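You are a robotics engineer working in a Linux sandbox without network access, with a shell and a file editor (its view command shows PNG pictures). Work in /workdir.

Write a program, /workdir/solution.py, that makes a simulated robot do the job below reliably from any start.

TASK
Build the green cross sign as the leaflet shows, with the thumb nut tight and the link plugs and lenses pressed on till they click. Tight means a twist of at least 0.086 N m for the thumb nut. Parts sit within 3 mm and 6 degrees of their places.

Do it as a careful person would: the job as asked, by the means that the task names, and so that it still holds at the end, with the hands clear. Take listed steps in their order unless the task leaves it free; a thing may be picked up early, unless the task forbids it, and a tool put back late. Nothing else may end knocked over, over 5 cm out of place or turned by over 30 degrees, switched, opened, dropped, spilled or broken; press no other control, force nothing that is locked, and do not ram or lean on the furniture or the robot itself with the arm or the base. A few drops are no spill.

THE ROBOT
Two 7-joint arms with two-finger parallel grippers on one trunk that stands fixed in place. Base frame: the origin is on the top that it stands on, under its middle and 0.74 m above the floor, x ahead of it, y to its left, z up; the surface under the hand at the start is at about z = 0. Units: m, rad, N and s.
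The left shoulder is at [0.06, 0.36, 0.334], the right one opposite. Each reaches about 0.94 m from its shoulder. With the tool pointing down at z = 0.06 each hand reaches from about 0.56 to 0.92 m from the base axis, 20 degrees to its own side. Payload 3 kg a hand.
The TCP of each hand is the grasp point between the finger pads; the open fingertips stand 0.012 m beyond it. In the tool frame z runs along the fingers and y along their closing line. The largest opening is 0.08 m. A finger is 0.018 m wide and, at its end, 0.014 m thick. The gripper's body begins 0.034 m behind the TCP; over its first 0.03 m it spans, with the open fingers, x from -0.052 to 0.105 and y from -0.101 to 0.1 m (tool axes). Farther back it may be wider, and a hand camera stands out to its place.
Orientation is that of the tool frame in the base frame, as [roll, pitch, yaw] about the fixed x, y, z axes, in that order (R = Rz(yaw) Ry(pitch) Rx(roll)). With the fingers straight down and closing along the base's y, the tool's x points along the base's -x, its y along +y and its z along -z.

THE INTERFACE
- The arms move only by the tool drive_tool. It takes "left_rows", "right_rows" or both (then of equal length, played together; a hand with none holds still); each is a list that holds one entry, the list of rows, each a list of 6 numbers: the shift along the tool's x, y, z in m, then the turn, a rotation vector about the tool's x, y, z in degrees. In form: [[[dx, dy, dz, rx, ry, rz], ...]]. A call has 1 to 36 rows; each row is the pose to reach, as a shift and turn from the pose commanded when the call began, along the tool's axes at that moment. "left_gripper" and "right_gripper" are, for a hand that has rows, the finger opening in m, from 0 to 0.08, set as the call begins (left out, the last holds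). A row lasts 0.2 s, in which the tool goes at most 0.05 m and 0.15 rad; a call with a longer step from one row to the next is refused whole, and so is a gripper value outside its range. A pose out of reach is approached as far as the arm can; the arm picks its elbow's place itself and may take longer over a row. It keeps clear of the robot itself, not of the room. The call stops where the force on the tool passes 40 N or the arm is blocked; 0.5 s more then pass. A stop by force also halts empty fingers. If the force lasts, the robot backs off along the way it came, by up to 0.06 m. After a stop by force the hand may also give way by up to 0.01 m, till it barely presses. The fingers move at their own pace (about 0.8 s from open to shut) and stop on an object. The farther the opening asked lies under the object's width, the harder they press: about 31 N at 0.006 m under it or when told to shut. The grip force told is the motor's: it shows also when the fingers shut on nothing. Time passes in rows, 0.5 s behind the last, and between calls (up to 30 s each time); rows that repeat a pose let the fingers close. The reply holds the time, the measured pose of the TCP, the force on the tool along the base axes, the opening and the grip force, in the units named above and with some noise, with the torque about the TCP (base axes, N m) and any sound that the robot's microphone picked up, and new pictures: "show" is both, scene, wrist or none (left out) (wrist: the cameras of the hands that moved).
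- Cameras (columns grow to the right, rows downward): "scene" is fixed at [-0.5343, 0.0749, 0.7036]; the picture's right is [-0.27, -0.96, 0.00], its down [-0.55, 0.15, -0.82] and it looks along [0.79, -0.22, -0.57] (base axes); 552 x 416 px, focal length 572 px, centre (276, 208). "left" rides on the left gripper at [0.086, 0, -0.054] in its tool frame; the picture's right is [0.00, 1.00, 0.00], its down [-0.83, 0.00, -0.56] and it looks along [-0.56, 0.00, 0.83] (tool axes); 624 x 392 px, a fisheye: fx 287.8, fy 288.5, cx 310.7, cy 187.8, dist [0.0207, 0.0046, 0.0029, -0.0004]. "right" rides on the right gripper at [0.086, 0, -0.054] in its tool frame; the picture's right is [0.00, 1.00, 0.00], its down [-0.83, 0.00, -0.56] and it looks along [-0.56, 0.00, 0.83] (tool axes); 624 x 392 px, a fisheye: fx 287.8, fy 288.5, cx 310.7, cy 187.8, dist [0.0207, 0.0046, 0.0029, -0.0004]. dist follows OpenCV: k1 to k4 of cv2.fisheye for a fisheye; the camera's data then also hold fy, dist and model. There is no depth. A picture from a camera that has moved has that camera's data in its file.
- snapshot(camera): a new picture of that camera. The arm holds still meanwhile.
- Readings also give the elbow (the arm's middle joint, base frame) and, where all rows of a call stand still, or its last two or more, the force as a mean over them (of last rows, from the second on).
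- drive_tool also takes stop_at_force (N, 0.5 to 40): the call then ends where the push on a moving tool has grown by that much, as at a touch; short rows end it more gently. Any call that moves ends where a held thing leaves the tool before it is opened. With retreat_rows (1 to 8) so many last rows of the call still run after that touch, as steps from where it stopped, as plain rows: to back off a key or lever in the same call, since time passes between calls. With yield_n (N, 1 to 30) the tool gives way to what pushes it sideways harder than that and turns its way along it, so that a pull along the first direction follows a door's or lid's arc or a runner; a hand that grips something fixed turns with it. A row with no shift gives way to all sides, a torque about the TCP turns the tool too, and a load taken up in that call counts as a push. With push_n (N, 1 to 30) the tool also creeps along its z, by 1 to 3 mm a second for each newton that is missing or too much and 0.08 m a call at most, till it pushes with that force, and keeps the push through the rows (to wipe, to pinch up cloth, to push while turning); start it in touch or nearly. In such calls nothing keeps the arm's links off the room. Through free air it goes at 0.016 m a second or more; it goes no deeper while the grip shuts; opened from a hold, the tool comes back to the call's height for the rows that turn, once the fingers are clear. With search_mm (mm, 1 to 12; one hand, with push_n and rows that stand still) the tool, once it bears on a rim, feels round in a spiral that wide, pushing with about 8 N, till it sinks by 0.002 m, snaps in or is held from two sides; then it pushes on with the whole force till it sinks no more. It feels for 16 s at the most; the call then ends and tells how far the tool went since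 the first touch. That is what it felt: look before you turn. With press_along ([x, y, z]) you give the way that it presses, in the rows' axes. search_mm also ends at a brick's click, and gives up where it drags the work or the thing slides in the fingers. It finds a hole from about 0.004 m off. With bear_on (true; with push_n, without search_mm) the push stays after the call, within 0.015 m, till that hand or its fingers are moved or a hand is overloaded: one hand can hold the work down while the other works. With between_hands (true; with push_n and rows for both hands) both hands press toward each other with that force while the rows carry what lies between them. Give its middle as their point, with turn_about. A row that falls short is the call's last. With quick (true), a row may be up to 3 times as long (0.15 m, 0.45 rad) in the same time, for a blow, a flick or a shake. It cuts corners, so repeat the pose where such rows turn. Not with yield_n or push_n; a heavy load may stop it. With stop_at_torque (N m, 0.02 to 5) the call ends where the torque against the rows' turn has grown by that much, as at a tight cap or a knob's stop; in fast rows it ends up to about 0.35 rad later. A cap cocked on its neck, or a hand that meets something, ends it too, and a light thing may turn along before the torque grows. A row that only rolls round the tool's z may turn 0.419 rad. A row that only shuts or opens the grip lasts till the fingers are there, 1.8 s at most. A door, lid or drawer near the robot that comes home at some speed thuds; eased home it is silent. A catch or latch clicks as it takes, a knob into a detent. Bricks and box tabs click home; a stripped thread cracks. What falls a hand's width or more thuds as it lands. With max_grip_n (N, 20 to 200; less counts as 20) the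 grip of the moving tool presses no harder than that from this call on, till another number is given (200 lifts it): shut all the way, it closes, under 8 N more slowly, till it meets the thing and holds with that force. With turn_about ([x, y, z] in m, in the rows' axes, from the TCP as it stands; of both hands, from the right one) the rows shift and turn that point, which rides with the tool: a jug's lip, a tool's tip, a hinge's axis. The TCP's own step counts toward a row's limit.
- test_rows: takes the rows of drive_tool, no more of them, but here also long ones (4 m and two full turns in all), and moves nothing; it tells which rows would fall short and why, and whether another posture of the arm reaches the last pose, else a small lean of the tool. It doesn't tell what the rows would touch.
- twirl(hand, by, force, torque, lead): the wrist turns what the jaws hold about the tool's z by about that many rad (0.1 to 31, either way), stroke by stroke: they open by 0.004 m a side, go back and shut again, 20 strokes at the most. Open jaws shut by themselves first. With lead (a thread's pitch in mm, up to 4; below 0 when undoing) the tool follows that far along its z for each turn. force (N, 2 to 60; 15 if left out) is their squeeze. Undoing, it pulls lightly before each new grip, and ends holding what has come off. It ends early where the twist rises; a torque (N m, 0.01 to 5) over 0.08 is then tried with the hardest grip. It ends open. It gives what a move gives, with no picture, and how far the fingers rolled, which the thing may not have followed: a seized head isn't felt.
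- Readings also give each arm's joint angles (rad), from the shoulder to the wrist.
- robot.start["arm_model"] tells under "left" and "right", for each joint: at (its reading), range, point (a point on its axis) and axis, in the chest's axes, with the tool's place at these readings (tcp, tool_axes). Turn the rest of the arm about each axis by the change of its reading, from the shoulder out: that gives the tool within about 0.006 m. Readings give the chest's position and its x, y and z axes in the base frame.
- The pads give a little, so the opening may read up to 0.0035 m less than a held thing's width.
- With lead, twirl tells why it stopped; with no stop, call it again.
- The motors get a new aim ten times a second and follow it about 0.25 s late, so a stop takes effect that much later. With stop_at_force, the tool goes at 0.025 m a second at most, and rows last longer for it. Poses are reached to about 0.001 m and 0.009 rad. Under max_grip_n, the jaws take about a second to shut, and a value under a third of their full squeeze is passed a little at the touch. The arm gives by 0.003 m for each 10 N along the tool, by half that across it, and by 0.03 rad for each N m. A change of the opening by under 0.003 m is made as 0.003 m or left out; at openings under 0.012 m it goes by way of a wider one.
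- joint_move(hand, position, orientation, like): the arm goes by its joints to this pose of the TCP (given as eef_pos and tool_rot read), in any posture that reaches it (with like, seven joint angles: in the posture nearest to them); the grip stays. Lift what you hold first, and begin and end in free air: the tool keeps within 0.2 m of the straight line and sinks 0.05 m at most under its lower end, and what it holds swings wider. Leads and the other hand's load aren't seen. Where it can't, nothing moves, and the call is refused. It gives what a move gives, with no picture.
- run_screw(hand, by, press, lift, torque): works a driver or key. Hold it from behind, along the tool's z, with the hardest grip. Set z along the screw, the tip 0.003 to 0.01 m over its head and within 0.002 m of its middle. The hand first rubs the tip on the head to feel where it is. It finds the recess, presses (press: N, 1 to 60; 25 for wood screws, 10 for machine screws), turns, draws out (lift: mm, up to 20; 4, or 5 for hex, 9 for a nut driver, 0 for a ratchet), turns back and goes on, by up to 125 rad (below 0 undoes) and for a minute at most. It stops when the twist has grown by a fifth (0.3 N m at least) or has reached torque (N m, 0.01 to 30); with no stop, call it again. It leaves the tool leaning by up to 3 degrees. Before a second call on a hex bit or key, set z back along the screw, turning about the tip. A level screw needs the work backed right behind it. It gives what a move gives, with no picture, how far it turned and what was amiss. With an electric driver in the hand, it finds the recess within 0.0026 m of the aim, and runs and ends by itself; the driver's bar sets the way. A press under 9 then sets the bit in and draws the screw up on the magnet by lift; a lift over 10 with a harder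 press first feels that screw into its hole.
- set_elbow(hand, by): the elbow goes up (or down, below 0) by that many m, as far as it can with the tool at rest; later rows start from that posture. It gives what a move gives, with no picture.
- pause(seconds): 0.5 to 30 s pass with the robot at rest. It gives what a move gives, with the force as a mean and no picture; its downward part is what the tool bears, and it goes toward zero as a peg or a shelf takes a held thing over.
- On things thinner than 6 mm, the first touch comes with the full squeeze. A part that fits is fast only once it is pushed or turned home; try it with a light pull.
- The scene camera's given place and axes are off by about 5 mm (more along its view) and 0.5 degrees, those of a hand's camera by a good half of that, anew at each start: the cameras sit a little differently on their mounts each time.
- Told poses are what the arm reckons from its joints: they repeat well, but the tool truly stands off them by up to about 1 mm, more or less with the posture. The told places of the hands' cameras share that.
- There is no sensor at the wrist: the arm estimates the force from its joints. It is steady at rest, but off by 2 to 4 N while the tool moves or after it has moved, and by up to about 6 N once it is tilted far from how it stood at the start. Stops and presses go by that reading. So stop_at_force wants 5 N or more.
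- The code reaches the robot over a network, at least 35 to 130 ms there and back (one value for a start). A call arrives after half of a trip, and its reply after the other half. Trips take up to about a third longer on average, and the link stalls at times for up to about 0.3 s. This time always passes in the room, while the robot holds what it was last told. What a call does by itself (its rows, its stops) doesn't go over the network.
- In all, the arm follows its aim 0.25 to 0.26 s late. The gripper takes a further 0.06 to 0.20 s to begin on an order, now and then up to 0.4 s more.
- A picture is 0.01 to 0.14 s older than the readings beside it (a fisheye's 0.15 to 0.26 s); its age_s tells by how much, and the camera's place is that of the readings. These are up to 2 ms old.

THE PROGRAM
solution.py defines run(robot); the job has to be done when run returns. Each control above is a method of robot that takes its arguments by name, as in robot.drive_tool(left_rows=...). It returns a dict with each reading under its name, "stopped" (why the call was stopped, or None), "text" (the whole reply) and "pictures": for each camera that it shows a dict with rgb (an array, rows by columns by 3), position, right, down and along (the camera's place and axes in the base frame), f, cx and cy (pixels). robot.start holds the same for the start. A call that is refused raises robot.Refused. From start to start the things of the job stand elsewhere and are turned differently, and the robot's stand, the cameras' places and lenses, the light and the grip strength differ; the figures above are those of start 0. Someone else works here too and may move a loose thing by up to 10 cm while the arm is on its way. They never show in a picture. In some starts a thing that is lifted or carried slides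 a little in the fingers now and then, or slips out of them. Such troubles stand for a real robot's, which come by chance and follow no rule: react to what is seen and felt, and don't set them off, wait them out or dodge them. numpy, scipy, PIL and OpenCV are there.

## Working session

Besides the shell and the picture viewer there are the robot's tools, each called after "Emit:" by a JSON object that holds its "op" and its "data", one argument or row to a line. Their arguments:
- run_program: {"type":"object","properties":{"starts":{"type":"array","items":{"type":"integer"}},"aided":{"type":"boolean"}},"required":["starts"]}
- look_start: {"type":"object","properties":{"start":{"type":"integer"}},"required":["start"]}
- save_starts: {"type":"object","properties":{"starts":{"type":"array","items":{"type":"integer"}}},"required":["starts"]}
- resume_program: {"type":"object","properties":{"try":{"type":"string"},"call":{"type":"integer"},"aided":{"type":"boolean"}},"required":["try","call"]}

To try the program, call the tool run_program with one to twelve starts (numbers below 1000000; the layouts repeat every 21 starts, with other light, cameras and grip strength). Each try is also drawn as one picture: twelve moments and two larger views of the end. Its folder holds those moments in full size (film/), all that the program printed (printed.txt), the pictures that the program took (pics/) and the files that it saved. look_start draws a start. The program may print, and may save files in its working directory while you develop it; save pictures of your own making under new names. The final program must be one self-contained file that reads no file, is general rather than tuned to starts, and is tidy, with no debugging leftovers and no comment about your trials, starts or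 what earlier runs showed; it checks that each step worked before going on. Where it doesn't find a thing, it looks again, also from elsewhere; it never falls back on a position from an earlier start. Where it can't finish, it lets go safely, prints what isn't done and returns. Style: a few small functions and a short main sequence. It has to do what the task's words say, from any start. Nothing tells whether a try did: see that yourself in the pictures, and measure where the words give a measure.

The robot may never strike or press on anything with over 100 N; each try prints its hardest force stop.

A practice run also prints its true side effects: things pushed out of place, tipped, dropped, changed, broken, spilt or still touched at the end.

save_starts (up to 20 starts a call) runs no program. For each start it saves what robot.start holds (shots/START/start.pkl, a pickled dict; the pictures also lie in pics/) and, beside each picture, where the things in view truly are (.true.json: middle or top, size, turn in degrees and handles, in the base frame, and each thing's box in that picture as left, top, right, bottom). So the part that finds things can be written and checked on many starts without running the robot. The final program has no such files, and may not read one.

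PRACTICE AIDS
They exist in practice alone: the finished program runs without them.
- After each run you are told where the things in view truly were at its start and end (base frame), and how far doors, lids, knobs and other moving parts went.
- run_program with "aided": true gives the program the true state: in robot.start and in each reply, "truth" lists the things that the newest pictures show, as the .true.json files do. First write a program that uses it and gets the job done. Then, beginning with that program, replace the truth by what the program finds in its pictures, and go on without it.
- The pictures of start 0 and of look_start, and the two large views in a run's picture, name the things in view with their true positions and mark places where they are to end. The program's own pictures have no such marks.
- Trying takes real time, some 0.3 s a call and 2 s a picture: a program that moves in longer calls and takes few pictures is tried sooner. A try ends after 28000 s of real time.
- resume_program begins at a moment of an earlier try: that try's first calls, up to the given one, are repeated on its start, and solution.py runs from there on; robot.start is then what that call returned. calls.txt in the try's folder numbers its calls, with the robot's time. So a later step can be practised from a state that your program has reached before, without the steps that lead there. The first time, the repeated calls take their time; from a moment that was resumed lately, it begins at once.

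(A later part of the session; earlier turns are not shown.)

```bash
cd /workdir && ls && wc -l src/* && cat src/a_geom.py src/b_arm.py src/c_things.py
```

```text
log.txt
mk.sh
pics
runs
shots
solution.py
src
start0
tmp
  100 src/a_geom.py
  151 src/b_arm.py
   90 src/c_things.py
  204 src/d_vision.py
   42 src/dev.py
  128 src/e_bench.py
  121 src/f_cell.py
  179 src/g_plan.py
  238 src/h_skills.py
 1253 total
"""Builds the green cross sign: driver block, thumb nut, light modules, link plugs, lenses.

Poses are 4 x 4 matrices in the base frame, lengths in m and angles in rad, unless a name says otherwise.
"""
import itertools
from contextlib import suppress
from dataclasses import dataclass, replace
from functools import cached_property

import cv2
import numpy as np
from scipy import ndimage
from scipy.sparse.csgraph import dijkstra
from scipy.spatial.distance import cdist
from scipy.spatial.transform import Rotation

MM = 0.001
DEG = np.pi / 180


class Setback(Exception):
    """A step did not work; it may be tried again."""


# ---------------------------------------------------------------- geometry

def shift(x=0.0, y=0.0, z=0.0):
    pose = np.eye(4)
    pose[:3, 3] = x, y, z
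    return pose


def turn(axes, angles):
    pose = np.eye(4)
    pose[:3, :3] = Rotation.from_euler(axes, angles).as_matrix()
    return pose


def to_pose(step):
    """The pose of a shift and a rotation vector."""
    pose = shift(*step[:3])
    pose[:3, :3] = Rotation.from_rotvec(step[3:]).as_matrix()
    return pose


def step_between(a, b):
    """The shift and rotation vector from pose a to pose b, in the axes of a."""
    relative = inv(a) @ b
    return np.r_[relative[:3, 3], Rotation.from_matrix(relative[:3, :3]).as_rotvec()]


def near(a, b, distance, angle):
    step = step_between(a, b)
    return norm(step[:3]) < distance and norm(step[3:]) < angle


def apply(pose, points):
    return points @ np.swapaxes(pose[..., :3, :3], -1, -2) + pose[..., None, :3, 3]


def norm(vectors):
    return np.sqrt(np.einsum("...i,...i", vectors, vectors))


def unit(vectors):
    return vectors / (norm(vectors)[..., None] + 1e-12)


def line(a, b, stride=0.03):
    """Evenly spaced poses after a, up to b."""
    step = step_between(a, b)
    count = int(max(norm(step[:3]) / stride, norm(step[3:]) / 0.12)) + 1
    return [a @ to_pose(step * i / count) for i in range(1, count + 1)]


def rod(a, b, radius):
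    """Balls (x, y, z, radius) that fill a capsule."""
    a, b = np.array(a, float), np.array(b, float)
    count = int(np.ceil(norm(b - a) / radius * 1.2)) + 1
    return np.c_[np.linspace(a, b, count), np.full(count, radius)]


def moved(pose, balls):
    centres = apply(pose, balls[:, :3])
    return np.concatenate([centres, np.broadcast_to(balls[:, 3:], centres.shape[:-1] + (1,))], -1)


def gap_to_balls(balls, others):
    flat = balls.reshape(-1, 4)
    return ((cdist(flat[:, :3], others[:, :3]) - others[:, 3]).min(1) - flat[:, 3]).reshape(balls.shape[:-1])


def gap_to_box(balls, box):
    pose, size = box
    beyond = abs(apply(inv(pose), balls[..., :3])) - np.asarray(size) / 2
    return norm(np.maximum(beyond, 0)) + np.minimum(beyond.max(-1), 0) - balls[..., 3]


inv = np.linalg.inv
DOWN = turn("y", np.pi)


# ---------------------------------------------------------------- the robot

MAST = np.vstack([rod((0, 0, 0.015), (0, 0, 0.03), 0.05), rod((0, 0, 0.1), (-0.17, 0, 0.7), 0.028),
                  *[rod((-0.08, y, 0.095), (0.055, y, 0.095), 0.017) for y in (-0.015, 0.015)],
                  rod((-0.15, -0.05, 0.72), (-0.15, 0.05, 0.72), 0.07)])
PALM = np.vstack([rod((0, -0.072, -0.069), (0, 0.072, -0.069), 0.033),
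                  *[rod((x, -0.087, -0.048), (x, 0.087, -0.048), 0.015) for x in (-0.006, 0.006)],
                  rod((0, -0.065, -0.125), (0, 0.065, -0.125), 0.026),
                  rod((-0.033, 0, -0.07), (-0.033, 0, -0.06), 0.024),
                  rod((0.04, 0, -0.085), (0.095, 0, -0.063), 0.021)])
FINGER = np.vstack([*[rod((-0.006, y, z), (0.006, y, z), 0.0035) for y in (0.0035, 0.011) for z in (0.0085, 0.003, -0.003)],
                    *[rod((-0.005, y, z), (0.005, y, z), 0.0065) for y, z in ((0.009, -0.009), (0.015, -0.016), (0.021, -0.023), (0.021, -0.031))]])


def hand_balls(opening, kind=None, grip=None):
    """The hand, and with a kind also the part that it holds; the grip is that part's pose in the tool frame."""
    finger = FINGER + [0, opening / 2, 0, 0]
    balls = [PALM, finger, finger * [1, -1, 1, 1]]
    if kind:
        x, y, _ = kind.size / 2 - (radius := kind.size[2] / 2) * 0.8
        balls += [moved(grip, rod((-x, side, 0), (x, side, 0), radius)) for side in (-y, y)]
    return np.vstack(balls)


class Arm:
    """One arm: its kinematics, its latest readings and its controls."""

    def __init__(self, robot, side):
        self.robot, self.side = robot, side
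        model, chest = robot.start["arm_model"][side], np.array(robot.start["chest position"])
        self.zero, self.limits = np.array(model["at"]), np.array(model["range"])
        self.points, self.axes = model["point"] + chest, unit(np.array(model["axis"]))
        self.tool = shift(*(model["tcp"] + chest))
        self.tool[:3, :3] = Rotation.from_matrix(np.transpose(model["tool_axes"])).as_matrix()
        self.shapes = self.link_shapes()
        self.mount, self.part, self.grip = np.eye(4), None, None
        self.read(robot.start)
        self.aim = self.pose

    def link_shapes(self):
        """Balls for the foot and the six links before the hand, in the posture of the arm model."""
        shoulder, _, upper, elbow, wrist, _, flange = self.points
        up, rise, out = np.array([0, 0, 1.0]), unit(upper - shoulder), self.tool[:3, 2]
        fore = self.axes[4] * np.sign(self.axes[4] @ (wrist - elbow))
        a2, a4, a6 = self.axes[1::2]
        rods = [[(shoulder - 0.32 * up, shoulder - 0.32 * up - [0.08, 0, 0], 0.075),
                 *[(shoulder - [0, side * 0.078, 0.33], shoulder - [0.13, side * 0.055, 0.33], 0.019) for side in (-1, 1)],
                 (shoulder - 0.26 * up, shoulder - 0.27 * up - [0.06, 0, 0], 0.069),
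                 (shoulder - 0.22 * up, shoulder - 0.14 * up, 0.06)],
                [(shoulder - 0.1 * up - 0.03 * a2, shoulder - 0.07 * a2, 0.06),
                 (shoulder - 0.03 * a2, shoulder + 0.03 * a2, 0.06)],
                [(shoulder + 0.07 * a2, shoulder + 0.1 * rise + 0.03 * a2, 0.06),
                 (shoulder + 0.14 * rise, shoulder + 0.23 * rise, 0.06)],
                [(upper - 0.06 * rise + 0.02 * a4, elbow + 0.06 * a4, 0.055),
                 (elbow - 0.02 * a4, elbow + 0.02 * a4, 0.055)],
                [(elbow - 0.06 * a4, wrist - 0.3 * fore - 0.01 * a4, 0.055),
                 (wrist - 0.27 * fore, wrist - 0.21 * fore, 0.056)],
                [(wrist - 0.2 * fore - 0.03 * a6, wrist - 0.13 * fore - 0.08 * a6, 0.04),
                 (wrist - 0.1 * fore - 0.085 * a6, wrist - 0.09 * a6, 0.037), (wrist - 0.08 * a6, wrist, 0.05)],
                [(flange - 0.035 * out, flange - 0.15 * out, 0.048)]]
        return [np.vstack([rod(*r) for r in link]) for link in rods]

    def links(self, postures):
        """How the foot and each link have moved from the arm model, for each posture."""
        turns = Rotation.from_rotvec(((postures - self.zero)[..., None] * self.axes).reshape(-1, 3))
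        turns = turns.as_matrix().reshape(-1, 7, 3, 3)
        frames = np.tile(np.eye(4), (len(turns), 8, 1, 1))
        frames[:, 1:, :3, :3] = turns
        frames[:, 1:, :3, 3] = self.points - (turns @ self.points[..., None])[..., 0]
        for i in range(1, 8):
            frames[:, i] = frames[:, i - 1] @ frames[:, i]
        return frames

    def balls(self, postures, hand=None):
        """For the foot, each link and the hand: its balls in each posture."""
        frames = self.links(postures)
        hand = hand_balls(self.width, self.part and self.part.kind, self.grip) if hand is None else hand
        return [moved(frames[:, i], shape) for i, shape in enumerate(self.shapes + [moved(self.tool, hand)])]

    def jacobian(self, postures):
        frames = self.links(postures)
        tool = frames[:, 7] @ self.tool
        axes = (frames[:, 1:, :3, :3] @ self.axes[..., None])[..., 0]
        points = (frames[:, 1:, :3, :3] @ self.points[..., None])[..., 0] + frames[:, 1:, :3, 3]
        return tool, np.concatenate([np.cross(axes, tool[:, None, :3, 3] - points), 0.3 * axes], 2)

    def solve(self, pose, postures):
        """The postures next to the given ones that put the tool at the pose, and which of them get there."""
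        for attempt in range(25):
            tool, slopes = self.jacobian(postures)
            twist = Rotation.from_matrix(pose[:3, :3] @ np.swapaxes(tool[:, :3, :3], 1, 2)).as_rotvec()
            error = np.c_[pose[:3, 3] - tool[:, :3, 3], 0.3 * twist]
            if abs(error).max() < 1e-4 or attempt > 12 and (norm(error) < 1e-4).sum() > 5:
                break
            damped = np.swapaxes(slopes, 1, 2) @ slopes + 1e-4 * np.eye(6)
            change = (slopes @ np.linalg.solve(damped, error[..., None]))[..., 0]
            change /= np.maximum(1, abs(change).max(1, keepdims=True) / 0.4)
            postures = np.clip(postures + change, *self.limits.T)
        return postures, norm(error) < 0.5 * MM

    def seeds(self, pose):
        """Postures of many kinds from which to solve for the pose."""
        way = pose[:3, 3] - 0.2 * pose[:3, 2] - self.points[0]
        bearing = np.arctan2(way[1], way[0]) * self.axes[0, 2]
        return np.array([[bearing + swing, 0.4, -swing, 2.3, roll, 0.7, spin] for swing in (-1.3, -0.6, 0, 0.6, 1.3)
                         for roll in (-1.5, 0, 1.5) for spin in (-2.7, -0.8, 1.1)])

    def read(self, reply):
        self.pose = shift(*reply[f"{self.side}_eef_pos"]) @ turn("xyz", reply[f"{self.side}_tool_rot"])
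        self.posture = np.array(reply[f"{self.side}_joint angles"])
        self.width = reply[f"{self.side}_width"]
        self.force = np.array(reply[f"{self.side}_ft_force"])
        return reply

    def rows(self, poses):
        rows = [step_between(self.aim, pose) / [1, 1, 1, DEG, DEG, DEG] for pose in poses]
        return {f"{self.side}_rows": [np.array(rows).tolist()]}

    def drive(self, poses, opening=None, **options):
        if opening is not None:
            options[f"{self.side}_gripper"] = float(np.clip(opening, 0, 0.08))
        reply = self.read(self.robot.drive_tool(**self.rows(poses), **options))
        on_course = norm(self.pose[:3, 3] - poses[-1][:3, 3]) < 2 * MM
        self.aim = poses[-1] if on_course and not reply["stopped"] and "push_n" not in options else self.pose
        self.check_load()
        return reply

    def move(self, pose, stride=0.02):
        self.check_arrival(self.drive(line(self.aim, pose, stride)), pose)

    def set_fingers(self, opening):
        self.drive([self.aim], opening)

    def swing(self, pose, posture):
        angles = Rotation.from_matrix(pose[:3, :3]).as_euler("xyz")
        reply = self.read(self.robot.joint_move(hand=self.side, position=pose[:3, 3].tolist(),
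                                                orientation=angles.tolist(), like=posture.tolist()))
        self.aim = self.pose if reply["stopped"] else pose
        self.check_load()
        self.check_arrival(reply, pose)

    def check_arrival(self, reply, pose):
        if reply["stopped"] or not near(self.pose, pose, 6 * MM, 3 * DEG):
            raise Setback(f"the {self.side} hand did not get to {pose[:3, 3].round(2)}")

    def check_load(self):
        if self.part and self.width < 8 * MM:
            lost, self.part = self.part, None
            raise Setback(f"a {lost.kind.name} slipped out of the fingers")


# ---------------------------------------------------------------- the things

def solid(size, centre=(0, 0, 0)):
    """The corners of a cuboid that is given in mm."""
    return np.unique(np.array(list(itertools.product((-0.5, 0.5), repeat=3))) * size + centre, axis=0) * MM


def rounded(size, radius):
    """Points round a cuboid with rounded edges that is given in mm."""
    ball = unit(np.array(list(itertools.product((-1, 0, 1), repeat=3)))) * radius * MM
    return (solid(np.array(size) - 2 * radius)[:, None] + ball).reshape(-1, 3)


def disc(diameter, x, y, *heights):
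    """Points round a level disc or an upright cylinder that is given in mm."""
    return np.array([(x + diameter / 2 * np.cos(a), y + diameter / 2 * np.sin(a), z)
                     for a in np.arange(16) * np.pi / 8 for z in heights]) * MM


def quarter_turns(count=4):
    return [turn("z", 2 * np.pi * i / count) for i in range(count)]


def fourfold(tint, points):
    return [(tint, apply(quarter, points)) for quarter in quarter_turns()]


def lens_body(length):
    return "green", np.vstack([solid((length, 54, 39.5), (0, 0, -1.25)), solid((length - 5, 49, 0), (0, 0, 21))])


@dataclass(eq=False)
class Kind:
    """A kind of thing, about its middle: z is up and x points away from the stud once it is fitted."""
    name: str
    size: np.ndarray
    symmetry: int
    shapes: list

    @cached_property
    def body(self):
        """Points that fill the thing."""
        lattice = np.stack(np.meshgrid(*[np.linspace(-0.5, 0.5, 15)] * 3), -1).reshape(-1, 3)
        lattice = lattice[norm(lattice[:, :2]) < 0.51] if self is NUT else lattice
        return np.vstack([apply(box, lattice * size) for box, size in Part(self, np.eye(4)).boxes])


@dataclass(eq=False)
class Part:
    kind: Kind
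    pose: np.ndarray
    match: float = 1.0
    seen_from: float = np.inf
    fitted: bool = False

    @property
    def place(self):
        return self.pose[:3, 3]

    @property
    def boxes(self):
        pins = [(self.pose @ shift(x, 0, -9.5 * MM), (4 * MM, 4 * MM, 9 * MM)) for x in (-14 * MM, 14 * MM)]
        return [(self.pose, self.kind.size)] + pins * (self.kind is PLUG)


DRIVER = Kind("driver block", np.array([40, 40, 12]) * MM, 4,
              [("black", solid((40, 40, 12))), *fourfold("brass", disc(8, 14.5, 0, 6))])
NUT = Kind("thumb nut", np.array([16, 16, 14]) * MM, 16, [("brass", disc(16, 0, 0, -7, 7)), ("dark", disc(6.4, 0, 0, 7))])
MODULE = Kind("light module", np.array([70, 26, 12]) * MM, 1,
              [("white", solid((70, 26, 0), (0, 0, 6))), ("red", disc(10.4, -28, 0, 6.3)),
               *[("dark", disc(5.6, x, 0, 6)) for x in (-11, 27)],
               *[("brass", disc(9, x, y, 6.3)) for x in (-0.5, 16.3) for y in (-6.2, 6.2)]])
PLUG = Kind("link plug", np.array([37, 12, 10]) * MM, 2,
            [("red", rounded((37, 12, 10), 0.8)),
             *[("brass", np.vstack([disc(4, x, 0, -5, -11.5), disc(2, x, 0, -14)])) for x in (-14, 14)]])
SQUARE_LENS = Kind("square lens", np.array([54, 54, 42]) * MM, 4,
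                   [lens_body(54), *fourfold("gap", solid((0, 18, 31), (-27, 0, -5.5)))])
LONG_LENS = Kind("long lens", np.array([84, 54, 42]) * MM, 1, [lens_body(84), ("gap", solid((0, 18, 31), (-42, 0, -5.5)))])
PLUG_BLOCK = Kind("plug block", np.array([52, 144, 12]) * MM, 2,
                  [("wood", solid((52, 144, 12))), *[("dark", disc(5.6, x, y, 6)) for x in (-14, 14) for y in (-54, -18, 18, 54)]])
BOARD = Kind("base", np.array([266, 266, 12]) * MM, 4,
             [("grey", solid((232, 62, 4), (0, 0, 8))), ("grey", solid((62, 232, 4), (0, 0, 8))),
              *fourfold("dark", disc(8, 114.5, 114.5, 6.3))])
LEAFLET = Kind("leaflet", np.array([420, 4, 297]) * MM, 1, [("white", solid((420, 0, 297), (0, -2, 0)))])
RACK = Kind("rack of another kit", np.array([234, 58, 84]) * MM, 2, [("light", solid((226, 7, 0), (0, y, 42))) for y in (-22, 22)])
ON_ITS_STAND = shift(z=5 * MM) @ turn("x", -30 * DEG) @ shift(0, 2 * MM, 148.5 * MM)
KIT = {DRIVER: 1, NUT: 1, MODULE: 4, PLUG: 4, SQUARE_LENS: 1, LONG_LENS: 4}
CUBE_TURNS = [to_pose(np.r_[0, 0, 0, vector]).round() for vector in Rotation.create_group("O").as_rotvec()]
```

```bash
cd /workdir && cat src/d_vision.py src/e_bench.py
```

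```text
# ---------------------------------------------------------------- seeing

def ramp(values, low, high):
    return np.clip((values - low) / (high - low), 0, 1)


def tints(rgb):
    """For each colour that matters, how well each pixel has it."""
    r, g, b = np.moveaxis(np.log(rgb + 4), 2, 0)
    yellow = 2 * g - r - b
    for _ in range(2):
        yellow -= np.median(yellow[(abs(yellow) < 0.12) & (g > 3)])
    table = np.median(np.append((r - b)[(abs(yellow) < 0.06) & (abs(r - b - 0.56) < 0.22) & (g < 4.8)], 0.5))
    found = {"green": ramp(np.minimum(g - r, g - b), 0.1, 0.35), "red": ramp(r - g, 0.45, 0.9),
             "grey": ramp(abs(r - b), table - 0.1, table - 0.33),
             "wood": ramp(yellow + ramp(g, 5.1, 6.5), 0.05, 0.13) * (r > g - 0.1)}
    return {**found, "any": np.clip(sum(found.values()), 0, 1), "dark": -g, "light": ramp(g - cv2.GaussianBlur(g, (0, 0), 6), -0.2, 0.4),
            "white": found["grey"] * ramp(g, 4.2, 4.9), "black": found["grey"] * ramp(g, 4.7, 4.2),
            "brass": ramp(g - b, 0.3, 0.75) * (r > g - 0.1), "gap": 1 - found["green"] * ramp(g, 2.4, 3.4)}


class View:
    """A picture of a hand camera. The balls are those of the robot, which hides what lies behind them."""

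    def __init__(self, arm, picture, balls):
        self.arm, self.told = arm, shift(*picture["position"])
        axes = np.transpose([picture["right"], picture["down"], picture["along"]])
        self.told[:3, :3] = Rotation.from_matrix(axes).as_matrix()
        self.focal, self.centre = np.array([picture["f"], picture["fy"]]), np.array([picture["cx"], picture["cy"]])
        self.distortion = [*picture["dist"][::-1], 1]
        self.rgb = cv2.GaussianBlur(picture["rgb"].astype(np.float32), (0, 0), 0.8)
        self.tints = tints(self.rgb)
        self.free = np.zeros(self.rgb.shape[:2], np.float32)
        self.free[3:-3, 3:-3] = 9
        self.free *= norm(np.indices(self.free.shape).T[..., ::-1] - self.centre).T < 1.07 * self.focal[0]
        distances = norm(balls[:, :3] - self.eye)
        for i in np.argsort(-distances):
            middle = self.project(balls[i:i + 1, :3])[0]
            if norm(middle - self.centre) < 1.3 * self.focal[0] and distances[i] > 1.5 * balls[i, 3]:
                radius = self.focal[0] * np.arcsin(balls[i, 3] / distances[i]) + 4
                cv2.circle(self.free, middle.round().astype(int).tolist(), int(radius), distances[i] - balls[i, 3], -1)

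    @property
    def pose(self):
        return self.told @ self.arm.mount

    @property
    def eye(self):
        return self.pose[:3, 3]

    def pixels(self, rays):
        aside = np.hypot(rays[..., 0], rays[..., 1]) + 1e-12
        angle = np.arctan2(aside, rays[..., 2])
        return self.centre + self.focal * rays[..., :2] * (angle * np.polyval(self.distortion, angle ** 2) / aside)[..., None]

    def project(self, points):
        return self.pixels(apply(inv(self.pose), points))

    def sees(self, points, boxes=()):
        """Which points lie in the picture with neither the robot nor one of the boxes in front of them."""
        seen = sample(self.free, self.project(points), cv2.INTER_NEAREST) > norm(points - self.eye)
        for pose, size in boxes:
            eye, half = apply(inv(pose), self.eye), np.asarray(size) / 2 - 0.3 * MM
            rays = apply(inv(pose), points) - eye + 1e-12
            middle, reach = -eye / rays, half / abs(rays)
            seen &= np.maximum((middle - reach).max(-1), 0) > np.minimum((middle + reach).min(-1), 1)
        return seen


def sample(image, pixels, how=cv2.INTER_LINEAR):
    places = pixels.reshape(len(pixels), -1, 2).astype(np.float32)
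    return cv2.remap(image, places, None, how).reshape(pixels.shape[:-1] + image.shape[2:])


def outline(view, corners):
    """Points along the outline of a convex shape as the view has it, and the outward way there in the picture."""
    rays = corners - view.eye
    facing = Rotation.align_vectors([[0, 0, 1]], [rays.mean(0)])[0].apply(rays)
    rim = corners[cv2.convexHull((1000 * facing[:, :2] / facing[:, 2:]).astype(np.float32), returnPoints=False)[:, 0]]
    rim = np.vstack([rim, rim[:1]])
    run = np.r_[0, np.cumsum(norm(np.diff(view.project(rim), axis=0)))]
    marks = (np.arange(count := int(run[-1] / 4) + 1) + 0.5) * run[-1] / count
    behind, points, ahead = [np.stack([np.interp(marks + lead, run, axis) for axis in rim.T], 1) for lead in (-1, 0, 1)]
    return points, unit(view.project(ahead) - view.project(behind))[:, ::-1] * [1, -1]


def edge_offsets(view, tint, pixels, outward, reach):
    """How many pixels outward the tint ends at each of the pixels; NaN where it has no edge within reach."""
    steps = np.arange(-reach - 2.5, reach + 2.6, 0.5)
    across = pixels[:, None] + outward[:, None] * steps[:, None]
    shade, colour, steps = sample(view.tints[tint], across), sample(view.rgb, across), steps[4:-4]
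    drop, slope = shade[:, :-8] - shade[:, 8:], norm(colour[:, 3:-5] - colour[:, 5:-3])
    before, here, after = slope[:, :-2], slope[:, 1:-1], slope[:, 2:]
    offsets = steps[1:-1] + 0.25 * (before - after) / np.minimum(before - 2 * here + after, -1e-6)
    merit = drop[:, 1:-1] * (drop[:, 1:-1] > 0.18) * (here > before) * (here >= after) / (1 + (steps[1:-1] / reach) ** 2)
    return np.where(merit.max(1) > 0, offsets[np.arange(len(pixels)), merit.argmax(1)], np.nan)


def edges(view, kind, pose, reach, boxes=()):
    """The outline points of a thing that are in sight, the outward ways, the offsets of the edges, the share in sight."""
    found, share = [], None
    for tint, corners in kind.shapes:
        points, outward = outline(view, apply(pose, corners))
        seen = view.sees(points, [*boxes, (pose, kind.size)] if found else boxes)
        seen &= min(cv2.minAreaRect(view.project(points).astype(np.float32))[1]) > 2
        share = share if found else seen.mean()
        found.append(np.c_[points, outward, edge_offsets(view, tint, view.project(points), outward, reach)][seen])
    found = np.vstack(found)
    return found[:, :3], found[:, 3:5], found[:, 5], share


def shortfall(view, to_camera, points, outward, offsets):
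    """By how many pixels the outline points miss their edges when they are brought to the camera in this way."""
    gone = view.pixels(apply(to_camera, points)) - view.project(points)
    return ((gone * outward).sum(1) - offsets)[np.isfinite(offsets)]


def best_change(misses, so_far, spread, scale):
    """The change of the unknowns that makes the misses (pixels) small; stray misses count little."""
    now = misses(np.zeros(len(spread)))
    slopes = np.stack([(misses(1e-6 * nudge) - now) / 1e-6 for nudge in np.eye(len(spread))], 1)
    change = np.zeros(len(spread))
    for width in np.geomspace(3 * scale, scale, 8):
        weighted = slopes.T / (1 + ((now + slopes @ change) / width) ** 2) ** 2
        change = -np.linalg.solve(weighted @ slopes + np.diag(spread ** -2.0), weighted @ now + so_far / spread ** 2)
    return change


def fit(views, kind, pose, spread, boxes=(), axes=np.eye(3), reaches=(8, 4, 2)):
    """Moves the pose till the thing's outlines lie on edges. The spread (mm, degrees) is its freedom along the axes."""
    spread, so_far, frame = np.array(spread) * [MM, MM, MM, DEG, DEG, DEG], np.zeros(6), pose.copy()
    frame[:3, :3] = axes
    for reach in reaches:
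        found = [(view, *edges(view, kind, pose, reach, boxes)[:3]) for view in views]

        def misses(change):
            motion = frame @ to_pose(change) @ inv(frame)
            return np.concatenate([shortfall(view, inv(view.pose) @ motion, *rest) for view, *rest in found])

        change = best_change(misses, so_far, spread, 0.3 * reach)
        pose, so_far = frame @ to_pose(change) @ inv(frame) @ pose, so_far + change
    return pose


def calibrate(arms, views, base):
    """Finds how the cameras sit on the hands, and with that the pose of the base, from views of it."""
    spread = np.array([10, 10, 0.01, 0.01, 0.01, 50] + [3, 3, 3, 6, 6, 6] * 2) * MM
    so_far = np.concatenate([np.zeros(6)] + [step_between(np.eye(4), arm.mount) for arm in arms])
    for reach in (20, 12, 6, 3, 2):
        found = [(view, *edges(view, BOARD, base, reach)[:3]) for view in views]

        def misses(change):
            motion, slips = base @ to_pose(change[:6]) @ inv(base), dict(zip(arms, change[6:].reshape(2, 6)))
            return np.concatenate([shortfall(view, to_pose(-slips[view.arm]) @ inv(view.pose) @ motion, *rest)
                                   for view, *rest in found])

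        change = best_change(misses, so_far, spread, 0.5 * reach)
        base, so_far = base @ to_pose(change[:6]), so_far + change
        for arm, slip in zip(arms, change[6:].reshape(2, 6)):
            arm.mount = arm.mount @ to_pose(slip)
    return base


def agreement(view, kind, pose, boxes=()):
    """The share of a thing's outlines that the picture bears out, the votes for it, and the share that is in sight."""
    *_, offsets, share = edges(view, kind, pose, 2, boxes)
    hits = (abs(offsets) < 1.2).sum()
    return hits / (len(offsets) + 1), hits - 0.3 * len(offsets), share


def ground_grid(centre, half, cell):
    steps = np.arange(-round(half / cell), round(half / cell) + 1) * cell
    return np.stack(np.meshgrid(centre[0] + steps, centre[1] + steps, [0.0], indexing="ij"), -1)[:, :, 0]


def ground_map(views, tint, grid, heights):
    """Seen from above: where a column can stand that has the tint at all these heights in all views."""
    ground = np.full(grid.shape[:2], np.nan)
    for view, height in itertools.product(views, heights):
        points = grid + [0, 0, height]
        pixels = view.project(points)
        seen = sample(view.free, pixels, cv2.INTER_NEAREST) > norm(points - view.eye)
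        ground = np.fmin(ground, cv2.GaussianBlur(np.where(seen, sample(view.tints[tint], pixels), np.nan), (3, 3), 0))
    return np.nan_to_num(ground)


def matches(ground, grid, inside, around, yaws, least):
    """Poses with their scores where the map is full within the inside rectangles (x, y, length, width) and empty around."""
    cell = grid[1, 0, 0] - grid[0, 0, 0]
    local, scores = ground_grid((0, 0), norm(np.array(around[2:])) / 2 + norm(np.array(around[:2])), cell), []
    for yaw in yaws:
        *inner, outer = [ramp((abs(apply(turn("z", -yaw), local)[..., :2] - rect[:2]) - np.array(rect[2:]) / 2).max(-1),
                              cell / 2, -cell / 2) for rect in (*inside, around)]
        inner = np.max(inner, 0)
        scores.append(cv2.filter2D(ground, -1, inner / inner.sum() - (outer - inner) / (outer - inner).sum()))
    best, yaw = np.max(scores, 0), yaws[np.argmax(scores, 0)]
    poses = []
    while best.max() > least and len(poses) < 8:
        peak = np.unravel_index(best.argmax(), best.shape)
        poses.append((shift(*grid[peak]) @ turn("z", yaw[peak]), best[peak]))
        best[norm(grid - grid[peak]) < 0.6 * max(inside[0][2:])] = 0
    return poses


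# ---------------------------------------------------------------- what stands where

def ways_to_lie(kind, extent):
    """The different turns in which a thing of this kind takes up that extent."""
    ways = []
    for way in CUBE_TURNS:
        known = any(np.allclose(way @ same, other) for same in quarter_turns(min(kind.symmetry, 4)) for other in ways)
        if np.allclose(abs(way[:3, :3]) @ kind.size, extent) and not known:
            ways.append(way)
    return ways


class Bench:
    """All that is known of the things on the table."""

    def __init__(self):
        self.base = self.leaflet = self.block = self.rack = None
        self.fixtures, self.parts = [(shift(0.8, 0, 0.14), (1, 2, 0.28))], []

    def boxes(self, but=None):
        return self.fixtures + [box for part in self.parts if part is not but for box in part.boxes]

    def floor(self, points):
        """The height of what a part lies on at these points."""
        decks = [(self.base, BOARD.size)] + [(self.base @ quarter @ shift(z=11 * MM), (0.218, 0.047, 8 * MM))
                                             for quarter in quarter_turns()[:2]]
        decks += [(self.block, PLUG_BLOCK.size)] * (self.block is not None)
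        return np.max([(abs(apply(inv(pose), points)[..., :2]) < np.array(size[:2]) / 2).all(-1) * (pose[2, 3] + size[2] / 2)
                       for pose, size in decks], 0)

    def find_fixtures(self, views):
        grid = ground_grid((0.42, -0.22), 0.54, 3 * MM)
        anything, level = ground_map(views, "any", grid, [0.01]), (10, 10, 0.01, 0.01, 0.01, 3)

        def best(kind, feet, lift):
            poses = [fit(views, kind, foot @ lift, level) for foot, _ in feet]
            votes = [sum(agreement(view, kind, pose)[1] for view in views) for pose in poses]
            self.PANELS = [(v, f[1], p) for v, f, p in zip(votes, feet, poses)]
            return poses[np.argmax(votes)] if poses else None

        if self.base is None:
            bars = [(0, 0, 0.232, 0.062), (0, 0, 0.062, 0.232)]
            self.base = best(BOARD, matches(ground_map(views, "grey", grid, [0.016]), grid, bars, (0, 0, 0.266, 0.266),
                                            np.arange(0, 90, 3) * DEG, 0.45), shift(z=6 * MM))
        self.leaflet = best(LEAFLET, matches(anything, grid, [(0, 0.04, 0.42, 0.08)], (0, 0.0325, 0.46, 0.095),
                                             np.arange(-150, -9, 3) * DEG, 0.45), ON_ITS_STAND)
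        self.block = best(PLUG_BLOCK, matches(anything, grid, [(0, 0, 0.052, 0.144)], (0, 0, 0.072, 0.164),
                                              np.arange(0, 180, 5) * DEG, 0.4), shift(z=6 * MM))
        if self.base is None or self.leaflet is None:
            raise Setback("the base and the leaflet are not both in sight")
        edges_on_top = np.mean([ground_map([view], "light", grid, RACK.size[2:]) for view in views if view.eye[2] > 0.3], 0)
        self.rack = best(RACK, matches(edges_on_top, grid, [(0, y, 0.226, 0.009) for y in (-0.022, 0.022)],
                                       (0, 0, 0.25, 0.08), np.arange(-180, 0, 1.5) * DEG, 0.06), shift(z=RACK.size[2] / 2))
        self.list_fixtures()

    def list_fixtures(self):
        prop = self.leaflet @ inv(ON_ITS_STAND) @ shift(0, 0.17, 0.13), (0.42, 0.05, 0.26)
        stud = self.base @ shift(z=0.022), (0.006, 0.006, 0.032)
        self.fixtures = [(self.base, BOARD.size), (self.leaflet, LEAFLET.size), prop, stud]
        for quarter in quarter_turns():
            self.fixtures += [(self.base @ quarter @ shift(0.055, 0, 0.009), (0.11, 0.047, 0.012)),
                              (self.base @ quarter @ shift(0.0785, 0, 0.015), (0.043, 0.005, 0.018))]
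        self.fixtures += [(self.block, PLUG_BLOCK.size)] * (self.block is not None)
        if self.rack is not None:
            self.fixtures += [(self.rack @ shift(0, 0.025), RACK.size + [0, 0.05, 0.004]),
                              (self.rack @ shift(0, 0, -0.025), (0.172, 0.096, 0.032)),
                              (self.rack @ shift(0, 0.1, -0.025), (0.34, 0.2, 0.032))]

    def gaps(self, balls, but=None):
        """How far each ball is from the table and from all that stands on it."""
        flat = balls.reshape(-1, 4)
        low, high = (flat[:, :3] - flat[:, 3:]).min(0), (flat[:, :3] + flat[:, 3:]).max(0)
        near = [(pose, size) for pose, size in self.boxes(but)
                if norm(pose[:3, 3].clip(low, high) - pose[:3, 3]) < 0.8 * max(size) + 0.03]
        gaps = [flat[:, 2] - flat[:, 3]] + [gap_to_box(flat, box) for box in near]
        return np.min(gaps, 0).reshape(balls.shape[:-1])

    def loose(self, kind):
        return [part for part in self.parts if part.kind is kind and not part.fitted]

    def wanted(self, kind):
        return KIT[kind] - sum(part.kind is kind and part.fitted for part in self.parts)

    def lying(self, view, kind, extent, foot):
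        """The part of this kind that agrees best with the picture where something of that extent stands."""
        middle = foot @ shift(z=extent[2] / 2)
        boxes = self.fixtures + [part.boxes[0] for part in self.parts if part.fitted]
        ways = [way for way in ways_to_lie(kind, extent)
                if (way[2, 2] < 1 or foot[2, 3] > 0.01 if kind is PLUG else way[2, 2] == 1)]
        poses = [fit([view], kind, middle @ way, (6, 6, 0.01, 0.01, 0.01, 15), boxes, reaches=(5, 2)) for way in ways]
        verdicts = [agreement(view, kind, pose, boxes) for pose in poses]
        chosen = np.argmax([votes + 2 * way[2, 2] for (_, votes, _), way in zip(verdicts, ways)])
        match, _, share = verdicts[chosen]
        return Part(kind, poses[chosen], match * min(1, share / 0.7), norm(middle[:3, 3] - view.eye))

    def spot(self, view, kind, extent):
        """The parts of this kind that the view shows lying with that extent."""
        height, found = view.eye[2], []
        grid = ground_grid(view.eye + 0.8 * height * view.pose[:3, 2], height, max(1.8 * MM, min(extent[:2]) / 14))
        grid[..., 2] = self.floor(grid)
        ground = ground_map([view], kind.shapes[0][0], grid, [extent[2], 0.2 * extent[2]][:1 + (kind is not MODULE)])
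        ground = ndimage.grey_closing(ground, 1 if kind.shapes[0][0] == "green" else 5)
        yaws = np.arange(0, 90 if extent[0] == extent[1] else 180, 6) * DEG
        for foot, score in matches(ground, grid, [(0, 0, *extent[:2])], (0, 0, *extent[:2] + 0.012), yaws, 0.25):
            if view.sees(foot[None, :3, 3] + [0, 0, extent[2]], self.fixtures)[0]:
                found.append(self.lying(view, kind, extent, foot))
                found[-1].match = np.sqrt(found[-1].match * score)
        return found

    def notice(self, view):
        """Brings the list of loose parts up to date with a picture."""
        found = [part for kind in KIT if self.wanted(kind) for part in self.spot(view, kind, kind.size) if part.match > 0.44]
        for old in self.parts:
            again = [new for new in found if new.kind is old.kind and norm(new.place - old.place) < 8 * MM]
            if again and again[0].seen_from / again[0].match < 1.2 * old.seen_from / max(old.match, 0.1):
                old.match = 0
            elif again:
                again[0].match = 0
            elif norm(old.place - view.eye) < 1.2 * old.seen_from:
                match, _, share = agreement(view, old.kind, old.pose, self.boxes(old))
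                old.match *= share < 0.7 or match > 0.3
        candidates, self.parts = sorted(self.parts + found, key=lambda part: -part.fitted - part.match), []
        for part in candidates:
            core = np.array([[*part.place, 0.3 * min(part.kind.size)]])
            if part.fitted or part.match and all(gap_to_box(core, other.boxes[0]) > 0 for other in self.parts):
                self.parts.append(part)
```

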